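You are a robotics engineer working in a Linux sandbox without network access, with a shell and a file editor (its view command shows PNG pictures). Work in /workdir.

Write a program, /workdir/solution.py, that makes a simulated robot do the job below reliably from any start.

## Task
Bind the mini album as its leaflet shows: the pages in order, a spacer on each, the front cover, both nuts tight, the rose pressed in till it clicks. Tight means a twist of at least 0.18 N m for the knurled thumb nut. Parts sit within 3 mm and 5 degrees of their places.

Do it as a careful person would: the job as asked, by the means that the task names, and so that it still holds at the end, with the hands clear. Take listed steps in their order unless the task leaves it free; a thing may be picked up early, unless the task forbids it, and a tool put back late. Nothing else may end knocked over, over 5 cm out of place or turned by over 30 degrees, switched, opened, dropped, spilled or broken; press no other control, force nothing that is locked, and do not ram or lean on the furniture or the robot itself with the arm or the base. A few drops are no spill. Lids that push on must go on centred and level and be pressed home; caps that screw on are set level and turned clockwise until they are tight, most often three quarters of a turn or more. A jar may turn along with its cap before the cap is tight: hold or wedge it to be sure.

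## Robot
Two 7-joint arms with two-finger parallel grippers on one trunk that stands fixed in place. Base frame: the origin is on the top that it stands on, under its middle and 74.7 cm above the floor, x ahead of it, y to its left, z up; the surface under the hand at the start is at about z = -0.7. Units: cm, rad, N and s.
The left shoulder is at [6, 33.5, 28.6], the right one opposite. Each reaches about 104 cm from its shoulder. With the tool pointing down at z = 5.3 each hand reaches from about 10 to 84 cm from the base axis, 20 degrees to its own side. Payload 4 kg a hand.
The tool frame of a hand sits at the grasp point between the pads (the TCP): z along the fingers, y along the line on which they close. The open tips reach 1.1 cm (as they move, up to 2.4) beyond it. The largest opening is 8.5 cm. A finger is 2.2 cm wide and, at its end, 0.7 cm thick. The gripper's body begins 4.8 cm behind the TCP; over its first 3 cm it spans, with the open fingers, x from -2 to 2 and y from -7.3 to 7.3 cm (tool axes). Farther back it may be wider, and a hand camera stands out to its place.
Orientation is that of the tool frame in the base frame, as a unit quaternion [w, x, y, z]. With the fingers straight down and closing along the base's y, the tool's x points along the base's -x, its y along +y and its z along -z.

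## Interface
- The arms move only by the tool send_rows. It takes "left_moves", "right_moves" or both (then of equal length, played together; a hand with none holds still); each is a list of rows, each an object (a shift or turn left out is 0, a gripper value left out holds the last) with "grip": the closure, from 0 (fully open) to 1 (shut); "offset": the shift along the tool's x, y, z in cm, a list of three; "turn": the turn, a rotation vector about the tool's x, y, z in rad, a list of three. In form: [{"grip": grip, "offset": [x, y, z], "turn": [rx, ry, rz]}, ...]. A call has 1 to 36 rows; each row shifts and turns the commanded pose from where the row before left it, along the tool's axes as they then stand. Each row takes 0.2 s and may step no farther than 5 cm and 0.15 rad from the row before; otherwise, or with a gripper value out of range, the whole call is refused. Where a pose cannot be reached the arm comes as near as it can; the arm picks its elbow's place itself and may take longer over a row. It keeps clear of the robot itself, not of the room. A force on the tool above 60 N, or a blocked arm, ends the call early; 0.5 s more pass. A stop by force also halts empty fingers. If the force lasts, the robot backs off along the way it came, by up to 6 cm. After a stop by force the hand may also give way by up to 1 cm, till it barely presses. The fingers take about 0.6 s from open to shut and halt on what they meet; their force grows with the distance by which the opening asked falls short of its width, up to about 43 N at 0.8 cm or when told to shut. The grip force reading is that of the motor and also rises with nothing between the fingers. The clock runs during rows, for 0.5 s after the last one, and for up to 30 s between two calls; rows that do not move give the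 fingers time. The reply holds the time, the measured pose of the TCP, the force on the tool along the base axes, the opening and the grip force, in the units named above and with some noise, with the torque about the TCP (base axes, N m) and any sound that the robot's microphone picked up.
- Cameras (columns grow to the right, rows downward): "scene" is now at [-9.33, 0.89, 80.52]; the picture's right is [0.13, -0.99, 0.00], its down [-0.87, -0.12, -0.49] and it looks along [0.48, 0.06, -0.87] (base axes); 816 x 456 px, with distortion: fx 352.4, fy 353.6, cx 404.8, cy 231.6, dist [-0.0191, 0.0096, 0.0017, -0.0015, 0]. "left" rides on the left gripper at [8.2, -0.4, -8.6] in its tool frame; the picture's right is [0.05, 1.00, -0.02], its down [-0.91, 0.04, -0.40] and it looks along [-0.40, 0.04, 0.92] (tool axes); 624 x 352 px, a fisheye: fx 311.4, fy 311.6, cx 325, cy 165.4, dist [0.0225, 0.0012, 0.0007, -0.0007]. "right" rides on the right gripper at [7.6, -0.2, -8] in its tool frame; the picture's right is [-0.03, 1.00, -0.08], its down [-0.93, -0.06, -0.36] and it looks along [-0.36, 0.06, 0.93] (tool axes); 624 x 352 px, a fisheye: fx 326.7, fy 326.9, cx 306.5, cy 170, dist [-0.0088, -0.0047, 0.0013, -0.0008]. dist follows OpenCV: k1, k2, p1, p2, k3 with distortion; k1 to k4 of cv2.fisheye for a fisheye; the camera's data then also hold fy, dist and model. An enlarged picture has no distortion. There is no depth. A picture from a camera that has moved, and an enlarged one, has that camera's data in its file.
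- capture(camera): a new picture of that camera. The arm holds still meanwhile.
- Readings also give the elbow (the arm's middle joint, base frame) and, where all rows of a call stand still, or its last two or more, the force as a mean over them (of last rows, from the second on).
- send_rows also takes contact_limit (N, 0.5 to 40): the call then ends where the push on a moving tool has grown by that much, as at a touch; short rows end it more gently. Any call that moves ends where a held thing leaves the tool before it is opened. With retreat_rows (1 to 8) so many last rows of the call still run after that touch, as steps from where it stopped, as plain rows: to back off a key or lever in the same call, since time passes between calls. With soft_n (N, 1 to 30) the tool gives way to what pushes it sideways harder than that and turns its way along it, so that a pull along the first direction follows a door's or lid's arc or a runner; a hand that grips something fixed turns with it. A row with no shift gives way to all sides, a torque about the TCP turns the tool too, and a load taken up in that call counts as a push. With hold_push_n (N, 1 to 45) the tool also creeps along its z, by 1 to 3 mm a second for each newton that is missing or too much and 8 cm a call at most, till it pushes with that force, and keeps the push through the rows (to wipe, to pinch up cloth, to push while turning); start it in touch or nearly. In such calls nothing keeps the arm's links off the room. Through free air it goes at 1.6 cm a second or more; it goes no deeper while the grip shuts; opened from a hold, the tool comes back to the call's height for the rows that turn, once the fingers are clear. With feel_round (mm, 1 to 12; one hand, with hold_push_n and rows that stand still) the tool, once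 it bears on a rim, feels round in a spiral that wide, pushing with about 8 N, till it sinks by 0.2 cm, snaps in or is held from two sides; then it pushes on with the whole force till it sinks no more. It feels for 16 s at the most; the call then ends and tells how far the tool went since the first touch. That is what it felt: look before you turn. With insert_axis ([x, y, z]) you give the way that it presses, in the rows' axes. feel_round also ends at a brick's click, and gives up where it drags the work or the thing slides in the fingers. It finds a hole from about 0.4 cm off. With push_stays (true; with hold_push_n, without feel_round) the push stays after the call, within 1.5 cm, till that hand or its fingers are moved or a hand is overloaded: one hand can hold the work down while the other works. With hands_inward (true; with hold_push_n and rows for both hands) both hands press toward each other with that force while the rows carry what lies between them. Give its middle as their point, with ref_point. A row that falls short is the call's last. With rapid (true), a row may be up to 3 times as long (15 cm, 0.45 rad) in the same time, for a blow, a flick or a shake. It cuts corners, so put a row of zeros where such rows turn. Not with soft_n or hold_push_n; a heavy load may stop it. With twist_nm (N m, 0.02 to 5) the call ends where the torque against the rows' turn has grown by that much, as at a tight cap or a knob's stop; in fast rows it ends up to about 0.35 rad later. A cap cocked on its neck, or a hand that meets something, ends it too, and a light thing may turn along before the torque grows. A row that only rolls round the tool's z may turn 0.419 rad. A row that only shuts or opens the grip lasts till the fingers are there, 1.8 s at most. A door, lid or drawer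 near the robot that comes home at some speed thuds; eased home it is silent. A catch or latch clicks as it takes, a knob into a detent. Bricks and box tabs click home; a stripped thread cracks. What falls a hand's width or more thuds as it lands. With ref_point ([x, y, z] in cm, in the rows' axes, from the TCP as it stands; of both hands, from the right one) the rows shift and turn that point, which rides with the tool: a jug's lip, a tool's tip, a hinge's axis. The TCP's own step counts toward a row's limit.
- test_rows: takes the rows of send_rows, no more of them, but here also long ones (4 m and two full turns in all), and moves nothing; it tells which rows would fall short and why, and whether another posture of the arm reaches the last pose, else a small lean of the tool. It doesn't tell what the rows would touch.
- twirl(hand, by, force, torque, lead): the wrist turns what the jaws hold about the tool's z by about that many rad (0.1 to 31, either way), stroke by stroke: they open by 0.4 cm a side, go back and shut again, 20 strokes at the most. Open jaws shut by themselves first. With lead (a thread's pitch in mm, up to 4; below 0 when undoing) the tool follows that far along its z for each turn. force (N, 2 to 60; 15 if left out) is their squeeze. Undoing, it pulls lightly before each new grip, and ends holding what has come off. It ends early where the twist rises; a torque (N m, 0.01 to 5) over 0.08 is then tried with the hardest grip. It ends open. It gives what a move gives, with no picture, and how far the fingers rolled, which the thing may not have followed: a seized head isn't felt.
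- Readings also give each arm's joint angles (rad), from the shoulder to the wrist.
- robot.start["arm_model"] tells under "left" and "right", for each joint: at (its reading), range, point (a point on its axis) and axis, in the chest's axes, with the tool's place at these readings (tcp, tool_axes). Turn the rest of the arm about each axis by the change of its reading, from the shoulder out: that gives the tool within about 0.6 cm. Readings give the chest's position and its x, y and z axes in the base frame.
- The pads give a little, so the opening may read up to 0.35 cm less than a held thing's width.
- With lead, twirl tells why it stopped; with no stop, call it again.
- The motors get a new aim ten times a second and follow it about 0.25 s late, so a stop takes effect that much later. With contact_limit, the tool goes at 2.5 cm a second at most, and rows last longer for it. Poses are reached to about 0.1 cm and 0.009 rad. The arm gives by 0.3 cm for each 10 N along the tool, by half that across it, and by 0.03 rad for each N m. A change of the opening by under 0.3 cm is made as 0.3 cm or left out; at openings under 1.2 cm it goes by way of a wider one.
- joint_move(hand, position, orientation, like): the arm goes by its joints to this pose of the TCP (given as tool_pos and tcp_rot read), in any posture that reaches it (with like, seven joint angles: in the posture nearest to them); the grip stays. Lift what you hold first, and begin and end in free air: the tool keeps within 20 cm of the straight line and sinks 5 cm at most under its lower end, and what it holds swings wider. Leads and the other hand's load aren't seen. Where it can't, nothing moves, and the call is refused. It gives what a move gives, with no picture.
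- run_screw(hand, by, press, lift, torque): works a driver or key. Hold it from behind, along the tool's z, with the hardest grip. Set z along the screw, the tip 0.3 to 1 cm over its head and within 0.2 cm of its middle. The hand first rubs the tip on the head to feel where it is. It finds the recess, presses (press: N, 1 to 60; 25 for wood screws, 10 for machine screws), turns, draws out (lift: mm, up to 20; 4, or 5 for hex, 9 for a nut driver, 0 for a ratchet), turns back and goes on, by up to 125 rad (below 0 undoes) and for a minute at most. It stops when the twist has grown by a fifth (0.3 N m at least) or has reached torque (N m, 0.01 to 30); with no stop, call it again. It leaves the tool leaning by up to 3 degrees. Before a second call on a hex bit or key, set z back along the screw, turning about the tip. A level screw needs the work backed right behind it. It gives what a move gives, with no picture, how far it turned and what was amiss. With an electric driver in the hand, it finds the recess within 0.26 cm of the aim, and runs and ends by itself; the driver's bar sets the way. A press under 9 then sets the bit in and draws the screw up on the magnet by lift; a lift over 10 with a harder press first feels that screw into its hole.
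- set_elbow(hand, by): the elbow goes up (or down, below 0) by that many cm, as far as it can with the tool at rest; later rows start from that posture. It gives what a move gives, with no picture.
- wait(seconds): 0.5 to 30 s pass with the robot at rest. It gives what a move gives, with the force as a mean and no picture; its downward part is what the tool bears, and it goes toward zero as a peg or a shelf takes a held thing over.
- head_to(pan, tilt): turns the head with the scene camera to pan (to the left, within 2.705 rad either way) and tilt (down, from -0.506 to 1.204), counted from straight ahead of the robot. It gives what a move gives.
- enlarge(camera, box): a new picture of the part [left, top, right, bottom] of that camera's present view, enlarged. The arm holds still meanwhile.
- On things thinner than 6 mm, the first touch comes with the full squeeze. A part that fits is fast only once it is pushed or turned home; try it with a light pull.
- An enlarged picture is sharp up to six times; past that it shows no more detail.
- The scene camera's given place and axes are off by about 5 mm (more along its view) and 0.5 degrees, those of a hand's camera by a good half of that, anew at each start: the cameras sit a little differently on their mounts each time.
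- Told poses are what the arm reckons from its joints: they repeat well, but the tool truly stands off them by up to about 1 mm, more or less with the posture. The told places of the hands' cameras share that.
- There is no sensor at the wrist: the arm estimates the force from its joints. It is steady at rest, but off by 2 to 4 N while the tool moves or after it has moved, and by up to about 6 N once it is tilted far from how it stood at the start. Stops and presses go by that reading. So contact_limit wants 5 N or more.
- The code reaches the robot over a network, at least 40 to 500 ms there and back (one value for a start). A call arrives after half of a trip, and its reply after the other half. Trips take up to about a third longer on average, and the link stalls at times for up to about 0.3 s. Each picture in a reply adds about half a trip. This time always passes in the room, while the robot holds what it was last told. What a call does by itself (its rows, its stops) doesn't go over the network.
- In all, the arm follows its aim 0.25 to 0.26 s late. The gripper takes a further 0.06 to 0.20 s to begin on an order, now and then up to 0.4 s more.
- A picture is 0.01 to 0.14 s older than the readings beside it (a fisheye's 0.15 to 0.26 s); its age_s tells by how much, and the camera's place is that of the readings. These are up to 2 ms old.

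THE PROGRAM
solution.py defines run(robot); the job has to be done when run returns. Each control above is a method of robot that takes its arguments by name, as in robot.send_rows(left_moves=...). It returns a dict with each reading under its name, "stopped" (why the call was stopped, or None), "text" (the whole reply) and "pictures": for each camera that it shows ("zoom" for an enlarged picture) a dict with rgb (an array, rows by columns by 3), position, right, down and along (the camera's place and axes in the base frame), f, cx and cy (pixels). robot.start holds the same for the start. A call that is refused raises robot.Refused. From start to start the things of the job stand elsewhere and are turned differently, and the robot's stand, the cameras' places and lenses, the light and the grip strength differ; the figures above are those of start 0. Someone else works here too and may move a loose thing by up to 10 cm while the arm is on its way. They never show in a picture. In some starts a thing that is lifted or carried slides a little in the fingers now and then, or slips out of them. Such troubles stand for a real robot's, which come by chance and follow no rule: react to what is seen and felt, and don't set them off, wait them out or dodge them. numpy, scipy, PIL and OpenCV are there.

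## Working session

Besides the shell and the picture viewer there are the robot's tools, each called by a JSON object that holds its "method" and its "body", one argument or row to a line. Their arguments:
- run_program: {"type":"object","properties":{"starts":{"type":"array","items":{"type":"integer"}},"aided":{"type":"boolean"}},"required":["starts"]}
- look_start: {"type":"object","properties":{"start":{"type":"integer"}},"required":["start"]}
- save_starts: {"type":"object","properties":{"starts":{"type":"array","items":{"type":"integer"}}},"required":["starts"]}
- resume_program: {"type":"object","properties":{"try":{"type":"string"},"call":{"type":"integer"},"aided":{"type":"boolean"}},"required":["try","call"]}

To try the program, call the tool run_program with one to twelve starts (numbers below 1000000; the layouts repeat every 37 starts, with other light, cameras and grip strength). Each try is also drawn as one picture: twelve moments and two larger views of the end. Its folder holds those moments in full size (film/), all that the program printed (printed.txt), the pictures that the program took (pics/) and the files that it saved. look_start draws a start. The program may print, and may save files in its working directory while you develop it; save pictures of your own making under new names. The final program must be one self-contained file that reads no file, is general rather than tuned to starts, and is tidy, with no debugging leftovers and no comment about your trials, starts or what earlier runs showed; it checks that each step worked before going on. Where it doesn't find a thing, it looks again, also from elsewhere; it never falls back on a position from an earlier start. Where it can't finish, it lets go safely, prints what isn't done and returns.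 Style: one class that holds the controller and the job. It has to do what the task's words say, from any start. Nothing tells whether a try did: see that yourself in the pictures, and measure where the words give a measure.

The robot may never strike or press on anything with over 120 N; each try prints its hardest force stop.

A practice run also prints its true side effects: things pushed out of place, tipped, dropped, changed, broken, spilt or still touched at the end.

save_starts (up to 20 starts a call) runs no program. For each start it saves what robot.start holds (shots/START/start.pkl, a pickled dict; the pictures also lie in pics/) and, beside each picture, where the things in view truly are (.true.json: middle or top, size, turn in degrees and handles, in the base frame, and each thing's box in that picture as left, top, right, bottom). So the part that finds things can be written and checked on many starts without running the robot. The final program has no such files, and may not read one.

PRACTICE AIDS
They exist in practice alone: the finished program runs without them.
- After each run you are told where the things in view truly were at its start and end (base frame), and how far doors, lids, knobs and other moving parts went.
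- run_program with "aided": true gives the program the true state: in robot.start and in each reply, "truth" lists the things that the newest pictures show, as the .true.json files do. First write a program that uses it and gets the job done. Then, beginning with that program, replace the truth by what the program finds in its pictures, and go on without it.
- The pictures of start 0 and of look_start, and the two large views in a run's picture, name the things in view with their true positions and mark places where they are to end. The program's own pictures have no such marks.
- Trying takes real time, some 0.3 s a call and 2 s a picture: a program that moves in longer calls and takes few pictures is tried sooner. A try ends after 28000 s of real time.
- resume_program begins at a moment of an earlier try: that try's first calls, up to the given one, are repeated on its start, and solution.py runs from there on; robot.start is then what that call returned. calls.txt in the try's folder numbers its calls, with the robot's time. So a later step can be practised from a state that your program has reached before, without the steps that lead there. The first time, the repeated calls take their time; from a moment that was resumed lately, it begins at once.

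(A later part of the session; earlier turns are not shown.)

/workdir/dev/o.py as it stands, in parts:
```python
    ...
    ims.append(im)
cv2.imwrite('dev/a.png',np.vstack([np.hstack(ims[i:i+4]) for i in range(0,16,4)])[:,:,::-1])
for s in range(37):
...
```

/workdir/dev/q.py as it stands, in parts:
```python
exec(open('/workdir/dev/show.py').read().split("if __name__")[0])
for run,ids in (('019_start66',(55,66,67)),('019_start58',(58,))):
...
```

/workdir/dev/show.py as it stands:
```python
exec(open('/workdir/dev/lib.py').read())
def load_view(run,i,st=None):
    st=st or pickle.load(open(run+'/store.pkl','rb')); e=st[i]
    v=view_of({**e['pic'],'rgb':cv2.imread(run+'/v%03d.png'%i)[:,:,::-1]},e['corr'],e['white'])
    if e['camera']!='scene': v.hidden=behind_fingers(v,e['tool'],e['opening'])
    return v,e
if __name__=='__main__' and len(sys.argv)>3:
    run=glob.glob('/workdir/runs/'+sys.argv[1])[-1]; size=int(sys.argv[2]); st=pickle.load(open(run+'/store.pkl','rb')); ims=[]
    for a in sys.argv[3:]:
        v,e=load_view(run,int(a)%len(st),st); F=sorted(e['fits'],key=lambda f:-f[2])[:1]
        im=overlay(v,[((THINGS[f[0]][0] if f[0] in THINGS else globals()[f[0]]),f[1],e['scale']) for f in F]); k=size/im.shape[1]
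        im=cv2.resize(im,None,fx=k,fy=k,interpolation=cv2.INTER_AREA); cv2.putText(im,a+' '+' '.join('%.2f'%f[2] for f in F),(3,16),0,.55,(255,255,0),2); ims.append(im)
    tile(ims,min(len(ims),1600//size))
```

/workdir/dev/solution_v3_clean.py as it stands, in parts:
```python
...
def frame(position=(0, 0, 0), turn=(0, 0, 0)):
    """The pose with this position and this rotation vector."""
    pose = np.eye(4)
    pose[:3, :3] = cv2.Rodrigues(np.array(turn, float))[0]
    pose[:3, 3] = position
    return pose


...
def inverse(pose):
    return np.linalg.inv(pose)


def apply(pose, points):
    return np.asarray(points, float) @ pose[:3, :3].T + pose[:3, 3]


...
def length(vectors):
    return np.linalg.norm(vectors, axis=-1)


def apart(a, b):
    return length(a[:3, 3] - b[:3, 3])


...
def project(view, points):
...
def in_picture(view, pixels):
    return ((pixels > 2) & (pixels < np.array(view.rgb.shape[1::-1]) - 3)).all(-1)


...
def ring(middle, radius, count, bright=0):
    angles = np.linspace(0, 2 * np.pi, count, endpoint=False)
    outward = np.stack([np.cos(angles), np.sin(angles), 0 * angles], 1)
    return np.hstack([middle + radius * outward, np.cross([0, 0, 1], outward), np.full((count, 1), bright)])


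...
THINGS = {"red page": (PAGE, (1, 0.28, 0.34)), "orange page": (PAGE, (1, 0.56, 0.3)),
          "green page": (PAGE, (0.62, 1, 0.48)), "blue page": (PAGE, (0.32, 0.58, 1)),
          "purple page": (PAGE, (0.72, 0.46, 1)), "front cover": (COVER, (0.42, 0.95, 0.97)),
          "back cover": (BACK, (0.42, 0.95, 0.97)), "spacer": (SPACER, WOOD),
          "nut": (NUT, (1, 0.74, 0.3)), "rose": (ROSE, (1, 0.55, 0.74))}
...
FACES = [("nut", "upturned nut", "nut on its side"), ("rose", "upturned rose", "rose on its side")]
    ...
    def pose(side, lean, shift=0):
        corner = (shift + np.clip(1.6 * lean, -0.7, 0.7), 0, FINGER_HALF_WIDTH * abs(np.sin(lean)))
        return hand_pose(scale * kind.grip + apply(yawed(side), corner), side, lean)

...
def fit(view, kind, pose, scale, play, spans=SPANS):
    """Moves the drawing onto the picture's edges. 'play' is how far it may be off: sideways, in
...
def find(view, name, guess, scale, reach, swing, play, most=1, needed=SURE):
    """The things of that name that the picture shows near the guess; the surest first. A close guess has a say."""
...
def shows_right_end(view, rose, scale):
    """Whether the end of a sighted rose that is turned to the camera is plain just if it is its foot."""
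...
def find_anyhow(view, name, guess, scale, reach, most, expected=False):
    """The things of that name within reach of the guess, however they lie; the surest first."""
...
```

{"method": "run_program", "body": {
  "starts": [171,172,173,175],
  "aided": true
}}

```text
start 171: the program ran to its end; ended at 3037 s after 1657 calls; force stops 0; side effects: none; picture: runs/036_start171/film.png
truly, at the start (base frame, cm): red album page middle [26.3, 31.8, 1.1], turned -84.0 degrees; spine spacer middle [46.3, -31.9, 0.3], turned -95.0 degrees; orange album page middle [41.0, 17.2, 1.1], turned -84.0 degrees; spine spacer middle [46.3, -36.8, 0.3], turned 103.0 degrees; green album page middle [44.6, -19.3, 1.1], turned -84.0 degrees; spine spacer middle [47.6, -40.5, 0.3], turned -70.0 degrees; blue album page middle [39.4, 33.1, 1.1], turned -84.0 degrees; spine spacer middle [31.8, -32.3, 0.3], turned 95.0 degrees; purple album page middle [27.9, 15.9, 1.1], turned -84.0 degrees; spine spacer middle [34.1, -37.5, 0.3], turned 104.0 degrees; album front cover middle [31.7, -19.6, 1.2], turned -81.0 degrees; knurled thumb nut middle [36.4, -40.6, 0.4], turned 85.0 degrees; knurled thumb nut middle [26.9, -45.1, 0.4], turned 107.0 degrees; resin rose middle [45.0, 5.8, 0.8], turned -84.0 degrees; album leaflet middle [59.7, 22.5, 11.9], turned -83.0 degrees; album work board middle [36.2, -1.7, -0.1], turned -84.0 degrees
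truly, at the end (base frame, cm): red album page middle [34.4, -1.9, 0.7], turned -85.0 degrees; spine spacer middle [33.9, 3.4, 2.8], turned 95.0 degrees; orange album page middle [34.4, -1.9, 1.7], turned -85.0 degrees; spine spacer middle [33.9, 3.4, 3.8], turned 95.0 degrees; green album page middle [34.4, -1.8, 2.7], turned -85.0 degrees; spine spacer middle [33.9, 3.3, 4.8], turned 95.0 degrees; blue album page middle [34.4, -1.9, 3.7], turned -85.0 degrees; spine spacer middle [33.9, 3.3, 0.8], turned 95.0 degrees; purple album page middle [34.4, -1.9, 4.7], turned -85.0 degrees; spine spacer middle [33.9, 3.4, 1.8], turned 95.0 degrees; album front cover middle [34.4, -1.9, 5.8], turned -85.0 degrees; knurled thumb nut middle [30.6, 3.1, 6.1], turned -9.0 degrees; knurled thumb nut middle [37.2, 3.7, 6.1], turned -46.0 degrees; resin rose middle [36.2, -1.8, 6.9], turned -82.0 degrees
Trying again: the red page has slipped out of the fingers.
Trying again: the orange page has slipped out of the fingers.
Trying again: the green page has slipped out of the fingers.
Trying again: the blue page has slipped out of the fingers.
Trying again: the spacer has slipped out of the fingers.
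Trying again: the nut has slipped out of the fingers.
Trying again: the nut has slipped out of the fingers.
Trying again: the nut has slipped out of the fingers.
Trying again: the nut has slipped out of the fingers.
Trying again: the rose has slipped out of the fingers.
Trying again: the rose has slipped out of the fingers.
Trying again: no rose is to be seen within reach.
Trying again: no rose is to be seen within reach.
Trying again: no rose is to be seen within reach.
Trying again: no rose is to be seen within reach.
Trying again: no rose is to be seen within reach.
Trying again: no rose is to be seen within reach.
Trying again: no rose is to be seen within reach.
Trying again: no rose is to be seen within reach.
Trying again: no rose is to be seen within reach.
GIVING UP no rose is to be seen within reach

start 172: the program ran to its end; ended at 3184 s after 1778 calls; force stops 0; side effects: none; picture: runs/036_start172/film.png
truly, at the start (base frame, cm): red album page middle [25.9, 43.3, 1.0], turned -87.0 degrees; spine spacer middle [40.8, -19.3, 0.2], turned 96.0 degrees; orange album page middle [39.9, 27.8, 1.0], turned -87.0 degrees; spine spacer middle [41.4, -26.5, 0.2], turned 82.0 degrees; green album page middle [41.6, -9.1, 1.0], turned -87.0 degrees; spine spacer middle [44.2, -30.7, 0.2], turned -103.0 degrees; blue album page middle [39.1, 43.9, 1.0], turned -87.0 degrees; spine spacer middle [28.8, -21.6, 0.2], turned 96.0 degrees; purple album page middle [26.6, 27.2, 1.0], turned -87.0 degrees; spine spacer middle [29.1, -26.3, 0.2], turned 93.0 degrees; album front cover middle [28.6, -8.6, 1.1], turned -89.0 degrees; knurled thumb nut middle [32.9, -30.7, 0.3], turned -126.0 degrees; knurled thumb nut middle [26.4,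 -32.8, 0.3], turned -95.0 degrees; resin rose middle [43.3, 16.1, 0.7], turned -87.0 degrees; light box leaflet middle [61.7, -12.2, 12.4], turned -87.0 degrees; album leaflet middle [59.6, 35.7, 12.4], turned -88.0 degrees
truly, at the end (base frame, cm): red album page middle [32.2, 8.9, 0.6], turned -88.0 degrees; spine spacer middle [32.0, 14.2, 1.7], turned 92.0 degrees; orange album page middle [32.2, 9.0, 1.6], turned -88.0 degrees; spine spacer middle [32.0, 14.3, 3.7], turned 92.0 degrees; green album page middle [32.2, 9.0, 2.6], turned -88.0 degrees; spine spacer middle [32.0, 14.2, 4.7], turned -88.0 degrees; blue album page middle [32.2, 9.0, 3.6], turned -88.0 degrees; spine spacer middle [31.9, 14.2, 0.7], turned 92.0 degrees; purple album page middle [32.2, 9.0, 4.6], turned -88.0 degrees; spine spacer middle [32.0, 14.3, 2.7], turned 92.0 degrees; album front cover middle [32.2, 8.9, 5.7], turned -88.0 degrees; knurled thumb nut middle [28.7, 14.1, 6.0], turned -75.0 degrees; knurled thumb nut middle [35.3, 14.4, 6.0], turned 140.0 degrees; resin rose middle [40.6, 15.4, 1.3], turned -3.0 degrees
Trying again: the spacer has slipped out of the fingers.
Trying again: the orange page has slipped out of the fingers.
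Trying again: the spacer has slipped out of the fingers.
Trying again: the spacer has slipped out of the fingers.
Trying again: the purple page has slipped out of the fingers.
Trying again: the spacer has slipped out of the fingers.
Trying again: the nut has slipped out of the fingers.
Trying again: the nut has slipped out of the fingers.
Trying again: the nut has slipped out of the fingers.
Trying again: the nut has slipped out of the fingers.
Trying again: the rose has slipped out of the fingers.
Trying again: no rose is to be seen within reach.
Trying again: no rose is to be seen within reach.
Trying again: no rose is to be seen within reach.
Trying again: no rose is to be seen within reach.
Trying again: no rose is to be seen within reach.
Trying again: no rose is to be seen within reach.
Trying again: no rose is to be seen within reach.
Trying again: no rose is to be seen within reach.
Trying again: no rose is to be seen within reach.
Trying again: no rose is to be seen within reach.
GIVING UP no rose is to be seen within reach

start 173: the program ran to its end; ended at 1583 s after 989 calls; force stops 0; side effects: none; picture: runs/036_start173/film.png
truly, at the start (base frame, cm): red album page middle [22.2, 31.3, 1.4], turned -80.0 degrees; spine spacer middle [47.0, -30.6, 0.5], turned 99.0 degrees; orange album page middle [38.0, 18.0, 1.4], turned -80.0 degrees; spine spacer middle [47.6, -35.1, 0.5], turned 104.0 degrees; green album page middle [44.5, -17.8, 1.4], turned -80.0 degrees; spine spacer middle [48.4, -39.9, 0.5], turned 115.0 degrees; blue album page middle [35.1, 33.7, 1.4], turned -80.0 degrees; spine spacer middle [33.5, -32.1, 0.5], turned 99.0 degrees; purple album page middle [25.1, 15.7, 1.4], turned -80.0 degrees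; spine spacer middle [33.2, -36.8, 0.5], turned 93.0 degrees; album front cover middle [31.9, -19.6, 1.5], turned -81.0 degrees; knurled thumb nut middle [39.6, -39.9, 0.7], turned 44.0 degrees; knurled thumb nut middle [33.0, -41.0, 0.7], turned 61.0 degrees; resin rose middle [42.8, 7.1, 1.0], turned -80.0 degrees; album leaflet middle [55.0, 30.4, 12.4], turned -80.0 degrees; album work board middle [34.8, -1.1, 0.1], turned -80.0 degrees
truly, at the end (base frame, cm): red album page middle [33.0, -1.4, 0.9], turned -80.0 degrees; spine spacer middle [32.1, 3.8, 3.0], turned 100.0 degrees; orange album page middle [32.9, -1.4, 1.9], turned -80.0 degrees; spine spacer middle [32.1, 3.8, 4.0], turned 100.0 degrees; green album page middle [33.0, -1.4, 2.9], turned -80.0 degrees; spine spacer middle [32.1, 3.7, 5.0], turned -80.0 degrees; blue album page middle [32.9, -1.4, 3.9], turned -80.0 degrees; spine spacer middle [32.1, 3.8, 1.0], turned 100.0 degrees; purple album page middle [33.0, -1.4, 4.9], turned -80.0 degrees; spine spacer middle [32.0, 3.8, 2.0], turned 100.0 degrees; album front cover middle [33.0, -1.4, 6.0], turned -80.0 degrees; knurled thumb nut middle [28.8, 3.2, 6.3], turned 35.0 degrees; knurled thumb nut middle [35.3, 4.3, 6.3], turned -180.0 degrees; resin rose middle [32.5, -2.8, 6.9], turned -78.0 degrees
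Trying again: the spacer is no longer where it was.
Trying again: the spacer has slipped out of the fingers.
Trying again: the spacer has slipped out of the fingers.
Trying again: the green page has slipped out of the fingers.
Trying again: the purple page has slipped out of the fingers.
Trying again: the spacer has slipped out of the fingers.
Trying again: the front cover has slipped out of the fingers.
Trying again: the nut has slipped out of the fingers.
Trying again: the nut has slipped out of the fingers.
Trying again: the nut has slipped out of the fingers.
Trying again: the nut has slipped out of the fingers.
Trying again: the rose has slipped out of the fingers.
Trying again: the rose has slipped out of the fingers.

start 175: the program ran to its end; ended at 3469 s after 1900 calls; force stops 0; side effects: none; picture: runs/036_start175/film.png
truly, at the start (base frame, cm): red album page middle [23.0, 27.0, 1.4], turned -85.0 degrees; spine spacer middle [43.6, -35.0, 0.6], turned 89.0 degrees; orange album page middle [37.6, 12.3, 1.4], turned -85.0 degrees; spine spacer middle [43.5, -40.4, 0.6], turned 97.0 degrees; green album page middle [40.9, -24.2, 1.4], turned -85.0 degrees; spine spacer middle [42.1, -47.6, 0.6], turned -60.0 degrees; blue album page middle [36.1, 28.2, 1.4], turned -85.0 degrees; spine spacer middle [29.6, -36.5, 0.6], turned 94.0 degrees; purple album page middle [24.4, 11.1, 1.4], turned -85.0 degrees; spine spacer middle [29.0, -42.7, 0.6], turned -95.0 degrees; album front cover middle [28.8, -24.6, 1.5], turned -85.0 degrees; knurled thumb nut middle [34.4, -48.6, 0.7], turned 52.0 degrees; knurled thumb nut middle [24.3, -46.3, 0.7], turned 134.0 degrees; resin rose middle [41.4, 0.8, 1.1], turned -85.0 degrees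; album back cover middle [30.8, -6.8, 3.5], turned -85.0 degrees; album work board middle [32.7, -6.6, 0.1], turned -85.0 degrees
truly, at the end (base frame, cm): red album page middle [30.8, -6.8, 1.0], turned -85.0 degrees; spine spacer middle [30.3, -1.5, 1.1], turned -85.0 degrees; orange album page middle [30.8, -6.8, 2.0], turned -85.0 degrees; spine spacer middle [30.3, -1.6, 3.1], turned -85.0 degrees; green album page middle [30.9, -6.8, 3.0], turned -85.0 degrees; spine spacer middle [30.4, -1.6, 4.1], turned 95.0 degrees; blue album page middle [30.8, -6.8, 3.9], turned -85.0 degrees; spine spacer middle [30.3, -1.5, 5.1], turned 95.0 degrees; purple album page middle [30.8, -6.8, 5.0], turned -85.0 degrees; spine spacer middle [30.4, -1.5, 2.1], turned -85.0 degrees; album front cover middle [30.8, -6.8, 6.1], turned -85.0 degrees; knurled thumb nut middle [36.8, -14.3, 1.0], turned -107.0 degrees; knurled thumb nut middle [27.1, -1.8, 6.4], turned -145.0 degrees; resin rose middle [41.4, 0.8, 1.1], turned -85.0 degrees
Trying again: the red page has slipped out of the fingers.
Trying again: the spacer has slipped out of the fingers.
Trying again: the spacer has slipped out of the fingers.
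Trying again: the green page has slipped out of the fingers.
Trying again: the spacer has slipped out of the fingers.
Trying again: the spacer has slipped out of the fingers.
Trying again: the nut has slipped out of the fingers.
Trying again: no nut is to be seen within reach.
Trying again: no nut is to be seen within reach.
Trying again: no nut is to be seen within reach.
Trying again: no nut is to be seen within reach.
Trying again: no nut is to be seen within reach.
Trying again: the nut has slipped out of the fingers.
Trying again: no nut is to be seen within reach.
Trying again: the nut is no longer where it was.
Trying again: no nut is to be seen within reach.
Trying again: no nut is to be seen within reach.
Trying again: no nut is to be seen within reach.
Trying again: no nut is to be seen within reach.
Trying again: no nut is to be seen within reach.
Trying again: no nut is to be seen within reach.
Trying again: no nut is to be seen within reach.
Trying again: no nut is to be seen within reach.
Trying again: no nut is to be seen within reach.
GIVING UP no nut is to be seen within reach
```

```bash
cd /workdir && ls runs | tail -5 && for s in 171 172 175; do echo "=== $s"; ls runs/036_start$s | wc -l; grep -n "FORCED drop" runs/036_start$s/log.txt | tail -2; done; ls dev/drop2.py dev/src_bak9
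```

```text
035_start228
036_start171
036_start172
036_start173
036_start175
=== 171
432
384: 880 1605.9  FORCED drop of rose 0.69 [3.22 0.5  9.55] [-0.05  -0.026  0.021]
396: 912 1662.0  FORCED drop of rose 0.36 [ 1.82 -0.34  9.59] [-0.004 -0.048  0.   ]
=== 172
476
311: 759 1308.6  FORCED drop of nut 0.00 [  7.66 -10.57   9.82] [ 0.023 -0.008  0.009]
401: 937 1671.7  FORCED drop of rose 0.21 [8.84 5.34 9.56] [-0.045 -0.033 -0.026]
=== 175
534
222: 566  930.7  FORCED drop of nut 0.72 [ 5.05 -7.22  9.84] [ 0.003 -0.027  1.205]
259: 951 1609.5  FORCED drop of nut 0.00 [-10.04 -38.87   9.64] [0.028 0.031 0.006]
dev/drop2.py

dev/src_bak9:
a_geom.py
b_arm.py
c_see.py
d_draw.py
e_find.py
f_job.py
```

```bash
cd /workdir && sed -n 396,412p runs/036_start171/log.txt | cut -c1-230; echo; sed -n 401,416p runs/036_start172/log.txt | cut -c1-230; echo; sed -n 222,262p runs/036_start175/log.txt | cut -c1-200
```

```text
 912 1662.0  FORCED drop of rose 0.36 [ 1.82 -0.34  9.59] [-0.004 -0.048  0.   ]
 914 1664.8  TROUBLE in press_rose the rose has slipped out of the fingers
 921 1675.7  look_at v185 rose [] None | album: None
 925 1683.7  look_at v186 rose [] None | album: None
 929 1689.5  look_at v187 rose [] None | album: None
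 929 1689.5  inspect rose None [('album', [34.4, -1.9, 5.8], -85.0, [5.2, 6.4], 0), ('knurl', [30.6, 3.1, 6.1], -9.0, [5.6, 6.7], 0), ('knurl', [37.2, 3.7, 6.1], -46.0, [5.6, 6.7], 0), ('resin', [36.2, -1.8, 6.9], -82.0, [5.3, 8.6
 965 1756.8  swing off [ 0.256 -0.007  0.257  0.007  0.     0.     0.   ]
 982 1783.0  TROUBLE in whereabouts no rose is to be seen within reach
 989 1795.6  look_at v203 rose [] None | album: None
 993 1803.6  look_at v204 rose [] None | album: None
 997 1809.3  look_at v205 rose [] None | album: None
 997 1809.3  inspect rose None [('album', [34.4, -1.9, 5.8], -85.0, [5.2, 6.4], 0), ('knurl', [30.6, 3.1, 6.1], -9.0, [5.6, 6.7], 0), ('knurl', [37.2, 3.7, 6.1], -46.0, [5.6, 6.7], 0), ('resin', [36.2, -1.8, 6.9], -82.0, [5.3, 8.6
1041 1890.5  swing off [-0.249  0.009 -0.255 -0.008  0.005  0.    -0.002]
1049 1901.4  TROUBLE in whereabouts no rose is to be seen within reach
1056 1914.8  look_at v221 rose [] None | album: None
1060 1922.9  look_at v222 rose [] None | album: None
1064 1928.7  look_at v223 rose [] None | album: None

 937 1671.7  FORCED drop of rose 0.21 [8.84 5.34 9.56] [-0.045 -0.033 -0.026]
 939 1674.5  TROUBLE in press_rose the rose has slipped out of the fingers
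 946 1687.9  look_at v196 rose [] None | album: None
 950 1695.7  look_at v197 rose [] None | album: None
 954 1701.3  look_at v198 rose [] None | album: None
 954 1701.3  inspect rose None [('album', [32.2, 8.9, 5.7], -88.0, [5.1, 6.3], 0), ('knurl', [28.7, 14.1, 6.0], -75.0, [5.5, 6.6], 0), ('knurl', [35.3, 14.4, 6.0], 140.0, [5.5, 6.6], 0)]
 963 1718.3  FORCED search v203 [('rose on its side', '0.88')] [([8.7, 6.1, 1.2], 90)]
 963 1718.3  plan NONE [('rose on its side', '[40.74 15.51  1.13] [ 0.013 -0.014  1.518]')]
1007 1802.2  swing off [-0.369  0.009 -0.375 -0.008  0.007 -0.002 -0.007]
1015 1813.0  TROUBLE in whereabouts no rose is to be seen within reach
1022 1824.5  look_at v219 rose [] None | album: None
1026 1832.3  look_at v220 rose [] None | album: None
1030 1837.9  look_at v221 rose [] None | album: None
1030 1837.9  inspect rose None [('album', [32.2, 8.9, 5.7], -88.0, [5.1, 6.3], 0), ('knurl', [28.7, 14.1, 6.0], -75.0, [5.5, 6.6], 0), ('knurl', [35.3, 14.4, 6.0], 140.0, [5.5, 6.6], 0)]
1039 1854.5  FORCED search v226 [('rose on its side', '0.88')] [([8.7, 6.1, 1.2], 90)]
1039 1854.5  plan NONE [('rose on its side', '[40.76 15.5   1.14] [ 0.012 -0.013  1.524]')]

 566  930.7  FORCED drop of nut 0.72 [ 5.05 -7.22  9.84] [ 0.003 -0.027  1.205]
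 568  933.5  TROUBLE in thread the nut has slipped out of the fingers
 575  945.1  look_at v141 front cover [0.87] [ 0.09 -0.05  0.65] [0.106 0.089 0.003] | album: [ 0.09 -0.05  6.06] [0.106 0.089 0.003]
 577  952.3  shut 0.0 50.4 [-1.9, -0.9, -0.3]
 578  955.3  send_rows ["stopped in row 11 (right hand): the force on the tool changed by as much as was asked; the commanded pose now lies on the row's line, as far along as the tool got"] [-1.8, -0.
 579  957.0  send_rows ["stopped in row 5 (right hand): the force on the tool changed by as much as was asked; the commanded pose now lies on the row's line, as far along as the tool got"] [-2.0, 0.0,
 579  957.0  lower 4.10 short 0.63 [-2.0, 0.0, 0.5] err [0. 0. 0.]
 586  966.5  push (6,) {} [-2.0, 1.4, 1.0] tips [ 0.04 -0.13  5.53] False
 587  967.6  push: press_on (array([0.  , 0.  , 5.32]), 6, array([[ 0.28,  0.  ],
       [-0.28,  0.  ],
       [ 0.  ,  0.28],
       [ 0.  , -0.28]])) 0.09
 621 1030.7  swing off [ 0.31  -0.007  0.309  0.006  0.002  0.002  0.002]
 630 1047.0  swing off [-0.34   0.012 -0.346 -0.013  0.005  0.005 -0.007]
 631 1050.4  swing off [ 0.437 -0.016  0.443  0.017 -0.002 -0.006  0.01 ]
 638 1063.4  TROUBLE in whereabouts no nut is to be seen within reach
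 645 1077.2  look_at v157 front cover [0.89] [-0.01 -0.04  0.13] [ 0.035 -0.     0.001] | album: [-0.01 -0.04  5.54] [ 0.035 -0.     0.001]
 693 1160.5  FORCED search v171 [('nut on its side', '0.92')] [([5.3, -8.1, 0.6], 163)]
 693 1160.5  plan 1 FORCED turn of nut on its side left cost 21.2 side 3.14 lean -0.57 shift -0.6 turn 4.71 [10.83 24.95  1.74] [-0.013 -0.013 -1.578]
 697 1168.9  look_at v172 nut on its side [] None | album: None 
 750 1260.7  TROUBLE in whereabouts no nut is to be seen within reach
 757 1272.8  look_at v188 front cover [0.88] [ 0.   -0.05  0.13] [0.034 0.    0.001] | album: [ 0.   -0.05  5.54] [0.034 0.    0.001]
 783 1322.7  swing off [ 0.285 -0.007  0.284  0.006  0.     0.002  0.002]
 809 1362.1  TROUBLE in whereabouts no nut is to be seen within reach
 816 1374.4  look_at v204 front cover [0.89] [ 0.02 -0.05  0.15] [0.035 0.    0.001] | album: [ 0.02 -0.05  5.55] [0.035 0.    0.001]
 842 1423.8  swing off [ 0.31  -0.005  0.305  0.004  0.005  0.005 -0.004]
 868 1462.4  TROUBLE in whereabouts no nut is to be seen within reach
 875 1474.6  look_at v220 front cover [0.88] [ 0.03 -0.04  0.12] [0.035 0.001 0.001] | album: [ 0.03 -0.04  5.53] [0.035 0.001 0.001]
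 901 1524.4  swing off [ 0.261 -0.002  0.262 -0.001 -0.002  0.007  0.003]
 927 1563.4  TROUBLE in whereabouts no nut is to be seen within reach
 934 1575.5  look_at v236 front cover [0.87] [ 0.   -0.05  0.13] [0.035 0.    0.001] | album: [ 0.   -0.05  5.54] [0.035 0.    0.001]
 938 1579.3  FORCED search v239 [('nut', '0.97')] [([5.3, -8.1, 0.6], 163)]
 938 1579.3  plan 1  right cost 13.0 side 0.00 lean -0.15 shift 0.1 turn 0.00 [ -9.48 -44.13   0.83] [-0.006 -0.005 -0.001]
 942 1594.2  look_at v240 nut [0.91, 0.6, 0.41] [-0.61  0.09  0.01] [ 0.005  0.005 -0.   ] | album: [-10.08 -44.04   0.84] [-0.001  0.    -0.001] 
 946 1601.0  look_at v241 nut [0.95, 0.36] [ 0.   -0.02 -0.03] [0.001 0.001 0.   ] | album: [-10.08 -44.06   0.81] [ 0.     0.001 -0.001]
 948 1604.5  lower 1.20 short 0.00 [-2.3, -0.8, -1.3] err [-0.06   0.017  0.006]
 949 1605.8  shut 2.43 63.0 [-2.2, -1.1, -1.0]
 951 1609.5  FORCED drop of nut 0.00 [-10.04 -38.87   9.64] [0.028 0.031 0.006]
 953 1612.0  TROUBLE in thread the nut has slipped out of the fingers
 960 1624.0  look_at v242 front cover [0.9] [ 0.   -0.04  0.13] [0.036 0.001 0.001] | album: [ 0.   -0.04  5.53] [0.036 0.001 0.001]
 964 1627.8  FORCED search v245 [('nut', '0.97')] [([5.3, -8.1, 0.6], 163), ([-10.0, -38.3, 0.3], 0)]
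```

```bash
cd /workdir && python3 - <<'E'
import cv2,numpy as np
ims=[]
for r,ids in (('171',[188,192,193,194]),('172',[203,205,206,207]),('175',[142,146,147,148])):
    for i in ids:
        im=cv2.imread(f'runs/036_start{r}/v{i:03d}.png'); k=400/max(im.shape[:2]); im=cv2.resize(im,None,fx=k,fy=k,interpolation=cv2.INTER_AREA)
        c=np.zeros((300,400,3),np.uint8); im=im[:300]; c[:im.shape[0],:im.shape[1]]=im; cv2.putText(c,f'{r} {i}',(3,16),0,.55,(0,255,255),2); ims.append(c)
cv2.imwrite('dev/a.png',np.vstack([np.hstack(ims[i:i+4]) for i in (0,4,8)]))
E
grep -n "inspect rose" runs/036_start171/log.txt | tail -1 | cut -c150-400
```

```text
37.2, 3.7, 6.1], -46.0, [5.6, 6.7], 0), ('resin', [36.2, -1.8, 6.9], -82.0, [5.3, 8.6], 22)]
```

View /workdir/dev/a.png

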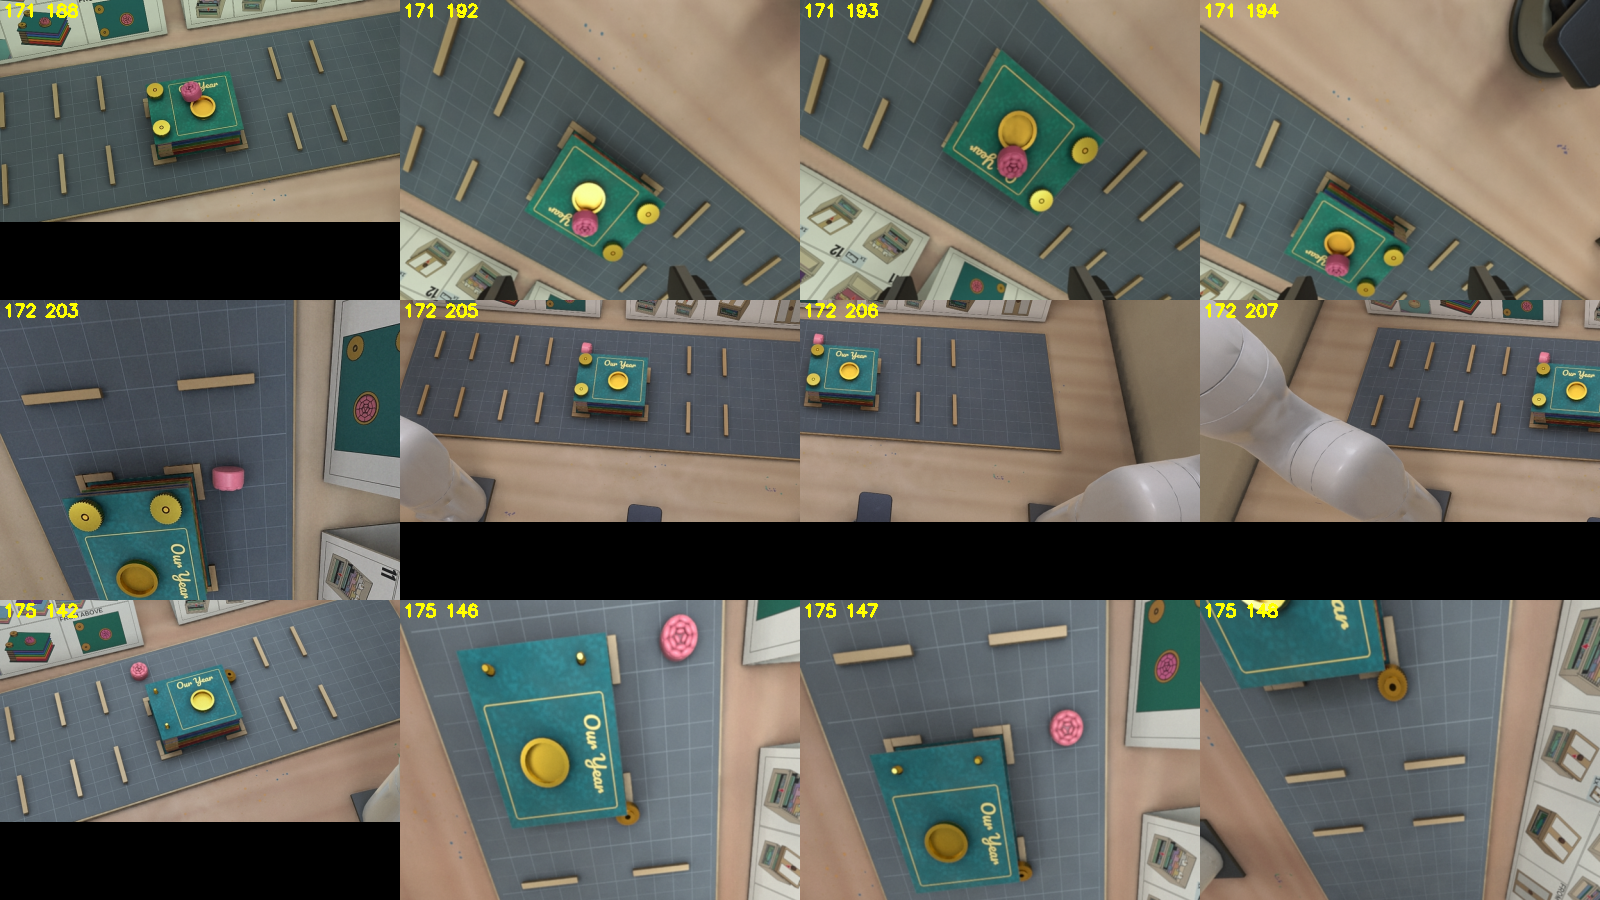

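```bash
cd /workdir && for d in runs/031_* runs/033_* runs/034_*; do [ -f $d/printed.txt ] && echo "$d: $(grep -v 'is bound' $d/printed.txt | sed 's/Trying again: //' | uniq -c | tr '\n' ';' | tr -s ' ' | cut -c1-250)"; done; head -c 1200 runs/034_start228/calls.txt
```

```text
runs/031_start200: 
runs/031_start201:  1 the spacer is no longer where it was.; 1 the purple page has slipped out of the fingers.;
runs/031_start202:  1 the spacer is no longer where it was.; 34 the fingers met something above the spacer.; 1 Giving up, as the fingers met something above the spacer. Not done: laying in the spacer, laying in the front cover, setting on the first nut, tightening the 
runs/031_start203:  2 the spacer has slipped out of the fingers.; 1 the nut has slipped out of the fingers.;
runs/031_start204: 
runs/031_start205: 
runs/031_start206: 
runs/031_start207:  1 the red page has slipped out of the fingers.;
runs/031_start208:  1 the spacer is no longer where it was.;
runs/031_start209:  1 the spacer has slipped out of the fingers.;
runs/031_start210: 
runs/031_start211:  1 joint_move was refused: it found no way there; nothing moved.; 1 the nut is no longer where it was.;
runs/033_start212: 
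runs/033_start213:  1 the spacer is no longer where it was.; 1 the blue page has slipped out of the fingers.;
runs/033_start214: 
runs/033_start215: 
runs/033_start216: 
runs/033_start217:  1 the spacer is no longer where it was.;
runs/033_start218:  1 the orange page has slipped out of the fingers.; 1 the right arm has no free way.;
runs/033_start219:  1 the spacer is no longer where it was.;
runs/033_start220: 
runs/033_start221: 
runs/033_start222: 
runs/033_start223: 
runs/034_start224:  1 the spacer is no longer where it was.;
runs/034_start225:  1 the red page has slipped out of the fingers.; 1 the nut has slipped out of the fingers.;
runs/034_start226:  1 the front cover has slipped out of the fingers.; 1 the nut has slipped out of the fingers.;
runs/034_start227: 
runs/034_start228:  1 the nut has slipped out of the fingers.; 10 the nut on its side is no longer where it was.; 1 Giving up, as the nut on its side is no longer where it was. Not done: setting on the second nut, tightening the second nut, trying the first nut again, 
runs/034_start229:  1 the spacer has slipped out of the fingers.; 1 the nut has slipped out of the fingers.;
runs/034_start230:  1 the purple page has slipped out of the fingers.; 1 the rose has slipped out of the fingers.;
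runs/034_start231:  1 the spacer is no longer where it was.;
runs/034_start232: 
runs/034_start233:  1 the blue page has slipped out of the fingers.; 1 the spacer has slipped out of the fingers.;
runs/034_start234: 
runs/034_start235:  1 the spacer is no longer where it was.;
1 2.8 s joint_move
2 5.9 s joint_move
3 7.1 s head_to
4 7.2 s capture
5 7.3 s enlarge
6 9.0 s head_to
7 9.1 s capture
8 9.2 s enlarge
9 10.6 s head_to
10 10.7 s capture
11 18.9 s joint_move
12 20.0 s wait
13 20.1 s enlarge
14 24.1 s joint_move
15 25.2 s wait
16 25.2 s enlarge
17 27.1 s joint_move
18 28.1 s wait
19 28.2 s enlarge
20 29.8 s joint_move
21 30.9 s wait
22 30.9 s enlarge
23 32.6 s joint_move
24 33.6 s wait
25 33.7 s enlarge
26 36.4 s joint_move
27 37.5 s wait
28 37.5 s enlarge
29 41.1 s joint_move
30 42.1 s wait
31 42.2 s enlarge
32 47.6 s joint_move
33 48.6 s wait
34 48.7 s enlarge
35 52.0 s joint_move
36 59.6 s joint_move
37 60.7 s wait
38 60.7 s enlarge
39 64.9 s joint_move
40 65.9 s wait
41 66.0 s enlarge
42 67.9 s joint_move
43 69.0 s wait
44 69.0 s enlarge
45 70.7 s joint_move
46 71.7 s wait
47 71.8 s enlarge
48 73.6 s joint_move
49 74.7 s wait
50 74.7 s enlarge
51 77.1 s joint_move
52 78.2 s wait
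53 78.2 s enlarge
54 81.3 s joint_move
55 82.4 s wait
56 82.4 s enlarge
57 87.7 s joint_move
58 88.8 s wait
59 88.8 s enlarge
60 92.1 s joint_move
61 92.1 s enlarge
62 98.2 s joint_move
63 98.9 s send_rows
64 100.1 s wait
65 100.1 s enlarge
66 101.8 s send_rows
67 105.0 s
```

```bash
cd /workdir && cat > dev/t30.py <<'E'
__name__='x'
exec(open('/workdir/dev/show.py').read())
def true_c(e,key,near):
    T=[t for t in e['truth'] or [] if t['name'].startswith(key) and length(np.subtract(t['centre'],near))<2]
    return T[0] if T else None
for run,name,c,ids in (('036_start171','rose',(36.2,-1.8,6.9),range(185,203)),('036_start175','nut',(36.8,-14.3,1.0),range(142,157))):
    run='/workdir/runs/'+run; st=pickle.load(open(run+'/store.pkl','rb'))
    for i in ids:
        v,e=load_view(run,i,st); sc=e['scale']
        if not in_picture(v,project(v,np.array(c))): continue
        g=frame(np.add(c,(0,0,0.5)))
        names=next(n for n in FACES if name in n); out=[]
        t0=time.time()
        for n in names[:2]:
            kind=THINGS[n][0]
            L=find(v,n,g,sc,2,0,(1,1,0.01,0.1),1,0.2)
            if not L: out.append((n,None)); continue
            s=L[0]; best=None
            for ax in [(0,0,0)]+[0.35*np.array([np.cos(a),np.sin(a),0]) for a in np.arange(6)*np.pi/3]:
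                f=fit(v,kind,s.pose@frame(turn=ax),sc,(1,1,0.5,0.1))
                if best is None or f.share>best.share: best=f
            out.append('%s lvl %.2f %s | tilt %.2f %s ax %s'%(n,s.share,(s.pose[:3,3]-c).round(1),best.share,(best.pose[:3,3]-c).round(1),best.pose[:2,2].round(2)))
        print(i,e['camera'],'d %.0f'%apart(v.pose,g),*out,sep='\n     ')
E
python3 dev/t30.py 2>&1 | cut -c1-170
```

```text
185
     right
     d 14
     ('rose', None)
     ('upturned rose', None)
186
     right
     d 13
     rose lvl 0.86 [0.9 0.  2.2] | tilt 1.00 [ 0.5 -0.1  1.4] ax [-0.01 -0.23]
     upturned rose lvl 0.86 [0.7 0.  1.4] | tilt 1.00 [ 0.3 -0.   0.6] ax [-0.03 -0.24]
187
     right
     d 13
     rose lvl 0.87 [0.1 0.1 0.7] | tilt 1.00 [0.2 0.2 0.8] ax [0.07 0.23]
     upturned rose lvl 0.75 [0.1 0.1 0.2] | tilt 0.98 [0.  0.  0.1] ax [0.3  0.22]
188
     scene
     d 86
     rose lvl 0.67 [-0.  -0.1  0.3] | tilt 0.84 [-0.5  0.1  1.3] ax [0.18 0.19]
     upturned rose lvl 0.67 [-0.4 -0.1  0.4] | tilt 0.86 [-0.5 -0.   0.6] ax [0.26 0.2 ]
189
     scene
     d 86
     rose lvl 0.72 [ 0.1 -0.1  0.2] | tilt 0.84 [-0.2  0.1  0.8] ax [0.18 0.19]
     upturned rose lvl 0.78 [-0.1 -0.  -0. ] | tilt 0.91 [-0.5 -0.2  0.5] ax [-0.12 -0.57]
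190
     scene
     d 86
     rose lvl 0.76 [ 0.  -0.1  0.3] | tilt 0.88 [-0.7 -0.5  1. ] ax [-0.1  -0.57]
     upturned rose lvl 0.78 [-0.3 -0.1  0.3] | tilt 0.88 [-0.6 -0.   0.8] ax [0.21 0.22]
191
     scene
     d 86
     rose lvl 0.80 [ 0.1 -0.1  0.2] | tilt 0.86 [-0.1  0.1  0.6] ax [0.17 0.19]
     upturned rose lvl 0.82 [-0.3 -0.1  0.3] | tilt 0.88 [-0.2 -0.3  0. ] ax [-0.09 -0.55]
192
     left
     d 27
     rose lvl 0.88 [-0.1 -0.1  0.9] | tilt 0.95 [-1.  -0.8  2.5] ax [-0.19 -0.46]
     upturned rose lvl 0.92 [-0.1 -0.   0.3] | tilt 0.92 [-0.  -0.   0.3] ax [0.18 0.13]
193
     left
     d 25
     rose lvl 0.88 [-0.1 -0.2  1.5] | tilt 0.95 [0.2 0.1 1. ] ax [0.3  0.26]
     upturned rose lvl 0.90 [-0.1 -0.2  1.1] | tilt 0.96 [-0.  -0.   0.5] ax [0.22 0.17]
194
     left
     d 31
     rose lvl 0.54 [0.3 0.2 0.3] | tilt 0.92 [0.1 0.2 0.8] ax [0.23 0.22]
     upturned rose lvl 0.63 [ 0.1  0.1 -0. ] | tilt 0.93 [-0.   0.1  0.4] ax [0.22 0.22]
142
     scene
     d 92
     nut lvl 0.56 [ 0.7  0.2 -0.1] | tilt 0.62 [0.3 0.3 0.2] ax [-0.4   0.12]
     upturned nut lvl 0.60 [0.6 0.2 0.4] | tilt 0.80 [0.6 0.  0.5] ax [ 0.01 -0.26]
143
     scene
     d 92
     nut lvl 0.65 [0.3 0.3 0.6] | tilt 0.69 [0.3 0.3 0.7] ax [-0.   -0.17]
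     upturned nut lvl 0.69 [0.7 0.1 0.2] | tilt 0.85 [0.6 0.1 0.5] ax [ 0.02 -0.24]
144
     scene
     d 92
     nut lvl 0.62 [0.6 0.3 0.1] | tilt 0.68 [0.5 0.2 0.3] ax [-0.02 -0.19]
     ('upturned nut', None)
145
     scene
     d 92
     nut lvl 0.61 [0.5 0.3 0.2] | tilt 0.66 [0.4 0.3 0.4] ax [-0.04 -0.17]
     ('upturned nut', None)
146
     left
     d 31
     nut lvl 0.51 [ 0.1 -0.1 -0.3] | tilt 0.66 [0.1 0.  0.4] ax [ 0.12 -0.3 ]
     upturned nut lvl 0.54 [ 0.1 -0.   0.3] | tilt 0.73 [ 0.1 -0.1  0.6] ax [ 0.07 -0.29]
147
     left
     d 34
     nut lvl 0.51 [0.1 0.6 0.9] | tilt 0.59 [0.1 0.3 0.3] ax [0.2  0.33]
     ('upturned nut', None)
148
     left
     d 27
     nut lvl 0.57 [ 0.  -0.1  0.5] | tilt 0.72 [ 0.1 -0.   0.7] ax [ 0.05 -0.24]
     upturned nut lvl 0.57 [ 0.  -0.1  0.4] | tilt 0.92 [ 0.1 -0.1  0.9] ax [ 0.04 -0.26]
149
     left
     d 34
     ('nut', None)
     ('upturned nut', None)
150
     left
     d 30
     nut lvl 0.43 [-0.4 -0.   1.3] | tilt 0.58 [ 0.2 -0.1  0.3] ax [ 0.19 -0.38]
     upturned nut lvl 0.46 [ 0.3 -0.2 -0. ] | tilt 0.76 [-0.2 -0.1  1. ] ax [ 0.02 -0.31]
155
     left
     d 66
     ('nut', None)
     ('upturned nut', None)
```

```bash
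cd /workdir && cat dev/k7.py dev/k8.py; sed -n 1,40p dev/cam.py; ls -d runs/*/store.pkl | wc -l; ls -d runs/*/store.pkl | cut -d/ -f2 | cut -c1-3 | uniq -c | tr '\n' ' '; for d in runs/030_start145 runs/029* runs/032*; do echo $d $(ls $d | grep -c '^v'); done | head
```

```text
import sys
exec(open('/workdir/dev/lib.py').read())
from multiprocessing import Pool
d=pickle.load(open(sorted(glob.glob('runs/021_start0/state_*.pkl'))[0],'rb')); b=AlbumBinder.__new__(AlbumBinder); b.__dict__.update(d); b.attempted=[]; b.blocked=[]; b.vacated=[]
for h in HANDS: b.now[h+'_joint angles']=[*PARKED,0]
def work(s):
    rng=np.random.default_rng(s); out=[]
    A,b.scale=true_album(s); b.albums=dict.fromkeys(HANDS,A); b.bench=b.seat_pose(BACK.middle)
    b.vacated=true_poses(s,'spacer')[:2]
    for name,z,n in (('spacer',3,2),('nut',7,2),('rose',7,2)):
        b.laid={(0,0,min(5.32,z-THINGS[name][0].thickness)):'x'}
        for p in true_poses(s,name):
            for _ in range(n):
                a=rng.uniform(0,6.28); r=rng.uniform(6,10); q=frame((r*np.cos(a),r*np.sin(a),0))@p
                x,y=(inverse(b.bench)@q)[:2,3]; hx=THINGS[name][0].half
                if x+hx[0]>17.5 or (abs(x)<6+hx[0] and abs(y)<7.5+hx[1]): continue
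                r=b.plan_grasp([Sighting(q,1,name)],np.array([-3.2*(name=='nut'),-6.5*(name=='rose'),z]))
                out.append((s,name,round(x,1),round(y,1),None if r is None else round(r.cost)))
    return out
if __name__=='__main__':
    with Pool(2) as p: R=sum(p.map(work,(1,4,5,9,12,13,19,21,23,28,29,31)),[])
    print(len(R)); print([r for r in R if r[4] is None]); print([r for r in R if r[4] and r[4]>50])
exec(open('/workdir/dev/k7.py').read().split('def work')[0])
def work(s):
    out=[]
    A,b.scale=true_album(s); b.albums=dict.fromkeys(HANDS,A); b.bench=b.seat_pose(BACK.middle)
    b.vacated=true_poses(s,'spacer')[:2]
    ys={n:min((inverse(b.bench)@p)[1,3] for p in true_poses(s,n)) for n in('spacer','nut')}
    for name,z,pts in (('spacer',3,[(8,-47),(8,-49),(8,-51),(-6,-47),(12.5,-30),(12.5,-44),(-17,-30)]),('nut',7,[(-4,-50),(-4,-53),(-10,-53),(-20,-40),(-18,-34)]),('rose',7,[(15.5,7),(15.5,0),(8,0),(7.5,5),(3,9.5)])):
        b.laid={(0,0,min(5.32,z-THINGS[name][0].thickness)):'x'}; c=[]
        for x,y in pts:
            r=b.plan_grasp([Sighting(b.lying(THINGS[name][0],x,y),1,name)],np.array([-3.2*(name=='nut'),-6.5*(name=='rose'),z]))
            c.append('NONE' if r is None else '%.0f'%r.cost)
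        out.append(name+':'+','.join(c))
    return '%d %s miny %.0f %.0f %s'%(s,b.bench[:2,3].round(),ys['spacer'],ys['nut'],' '.join(out))
if __name__=='__main__':
    with Pool(2) as p: print('\n'.join(p.map(work,(1,4,5,9,12,13,19,21,23,28,29,31))))
import numpy as np, cv2, json, pickle
def project(pic,P):
    P=np.asarray(P,float)-pic['position']
    x,y,z=P@np.asarray(pic['right']),P@np.asarray(pic['down']),P@np.asarray(pic['along'])
    m=pic.get('model'); d=pic.get('dist')
    if m=='fisheye':
        r=np.hypot(x,y)+1e-12; t=np.arctan2(r,z); t2=t*t
        td=t*(1+t2*(d[0]+t2*(d[1]+t2*(d[2]+t2*d[3])))); u,v=x/r*td,y/r*td
    else:
        z=np.maximum(z,1e-3);u,v=x/z,y/z
        if m=='radial':
            r2=u*u+v*v;k=1+r2*(d[0]+r2*(d[1]+r2*d[4]))
            u,v=u*k+2*d[2]*u*v+d[3]*(r2+2*u*u),v*k+d[2]*(r2+2*v*v)+2*d[3]*u*v
    return np.stack([u*pic['f']+pic['cx'],v*pic.get('fy',pic['f'])+pic['cy']],-1)
def truth(s):
    T={}
    for c in ('scene','left','right'):
        for t in json.load(open(f'/workdir/shots/{s}/pics/000_{c}.true.json'))['things']:
            T[(t['name'],tuple(t['centre']))]=t
    return list(T.values())
def start(s): return pickle.load(open(f'/workdir/shots/{s}/start.pkl','rb'))
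def matframe(s):
    T=truth(s); g=lambda n:np.array([t for t in T if t['name'].startswith(n)][0]['centre'])
    d=g('blue')-g('green'); a=np.arctan2(d[1],d[0])-np.pi/2; sc=np.linalg.norm(d)/51.8
    R=np.array([[np.cos(a),-np.sin(a),0],[np.sin(a),np.cos(a),0],[0,0,1]])
    c=g('orange')+R@np.array([-6.45,-18.1,-1.2])*sc
    return c,R,sc
111
      1 003       1 006       1 007       1 008      12 009       1 010       1 011       1 012       4 013       1 014       1 015       1 016       1 017       1 018       4 019       8 020       2 021       6 022       1 023       6 024      10 025       2 026       1 027      12 028      12 029      10 030       5 032       4 036 runs/030_start145 319
runs/029_start137 140
runs/029_start138 149
runs/029_start139 145
runs/029_start140 154
runs/029_start141 138
runs/029_start142 138
runs/029_start143 142
runs/029_start144 148
runs/029_start145 314
```

```bash
cd /workdir && cat > dev/t31.py <<'E'
__name__0=__name__; __name__='x'
exec(open('/workdir/dev/show.py').read()); __name__=__name__0
from multiprocessing import Pool
import os
cv2.setNumThreads(1)
def work(run):
    st=pickle.load(open(run+'/store.pkl','rb')); out=[]; cnt={}
    for i,e in enumerate(st):
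        if e['camera']=='scene' or not e.get('truth') or e['opening']<8 or not os.path.exists(run+'/v%03d.png'%i): continue
        kinds={f[0] for f in e['fits']}
        for name,key in (('nut','knurl'),('rose','resin')):
            if not any('its side' in k and name in k or 'upturned '+name==k for k in kinds): continue
            v=None
            for t in e['truth']:
                if not t['name'].startswith(key): continue
                c=np.array(t['centre']); A=e['albums'][e['camera']]; loc=apply(inverse(A),c)
                if name=='nut' and loc[2]>5 and abs(loc[1])<0.5: continue
                if v is None: v,_=load_view(run,i,st)
                if not in_picture(v,project(v,c+np.array([(2,2,0),(-2,2,0),(2,-2,0),(-2,-2,0)]))).all() or length(v.pose[:3,3]-c)>36: continue
                k=tuple(c.round()); cnt[k]=cnt.get(k,0)+1
                if cnt[k]>4: continue
                g=frame(c+(0,0,0.5)); sc=e['scale']; res=[]
                for n in next(n for n in FACES if name in n)[:2]:
                    kind=THINGS[n][0]; L=find(v,n,g,sc,2,0,(1,1,0.01,0.1),1,0.2)
                    if not L: continue
                    s=L[0]
                    F=[fit(v,kind,s.pose@frame(turn=ax),sc,(1,1,0.5,0.1))._replace(name=n) for ax in ring((0,0,0),0.35,6)[:,:3]]
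                    F=[f for f in F if name!='rose' or shows_right_end(v,f,sc)]
                    res.append((n,s.share,s.pose,name!='rose' or shows_right_end(v,s,sc),[(f.share,f.pose) for f in F]))
                side=[s for s in find_anyhow(v,name,g,sc,2,1,True)]
                out.append(dict(run=run[5:],i=i,name=name,c=c,tilt=t['tilt'],d=length(v.pose[:3,3]-c),res=res,cur=[(s.name,s.share) for s in side[:1]]))
    return out
if __name__=='__main__':
    runs=sorted(d[:-10] for p in ('028','029','030','032','036') for d in glob.glob('runs/%s*/store.pkl'%p))
    with Pool(2) as p: R=sum(p.map(work,runs,1),[])
    pickle.dump(R,open('dev/t31.pkl','wb')); print(len(R))
E
OMP_NUM_THREADS=1 timeout 560 python3 dev/t31.py
```

```text
294
```

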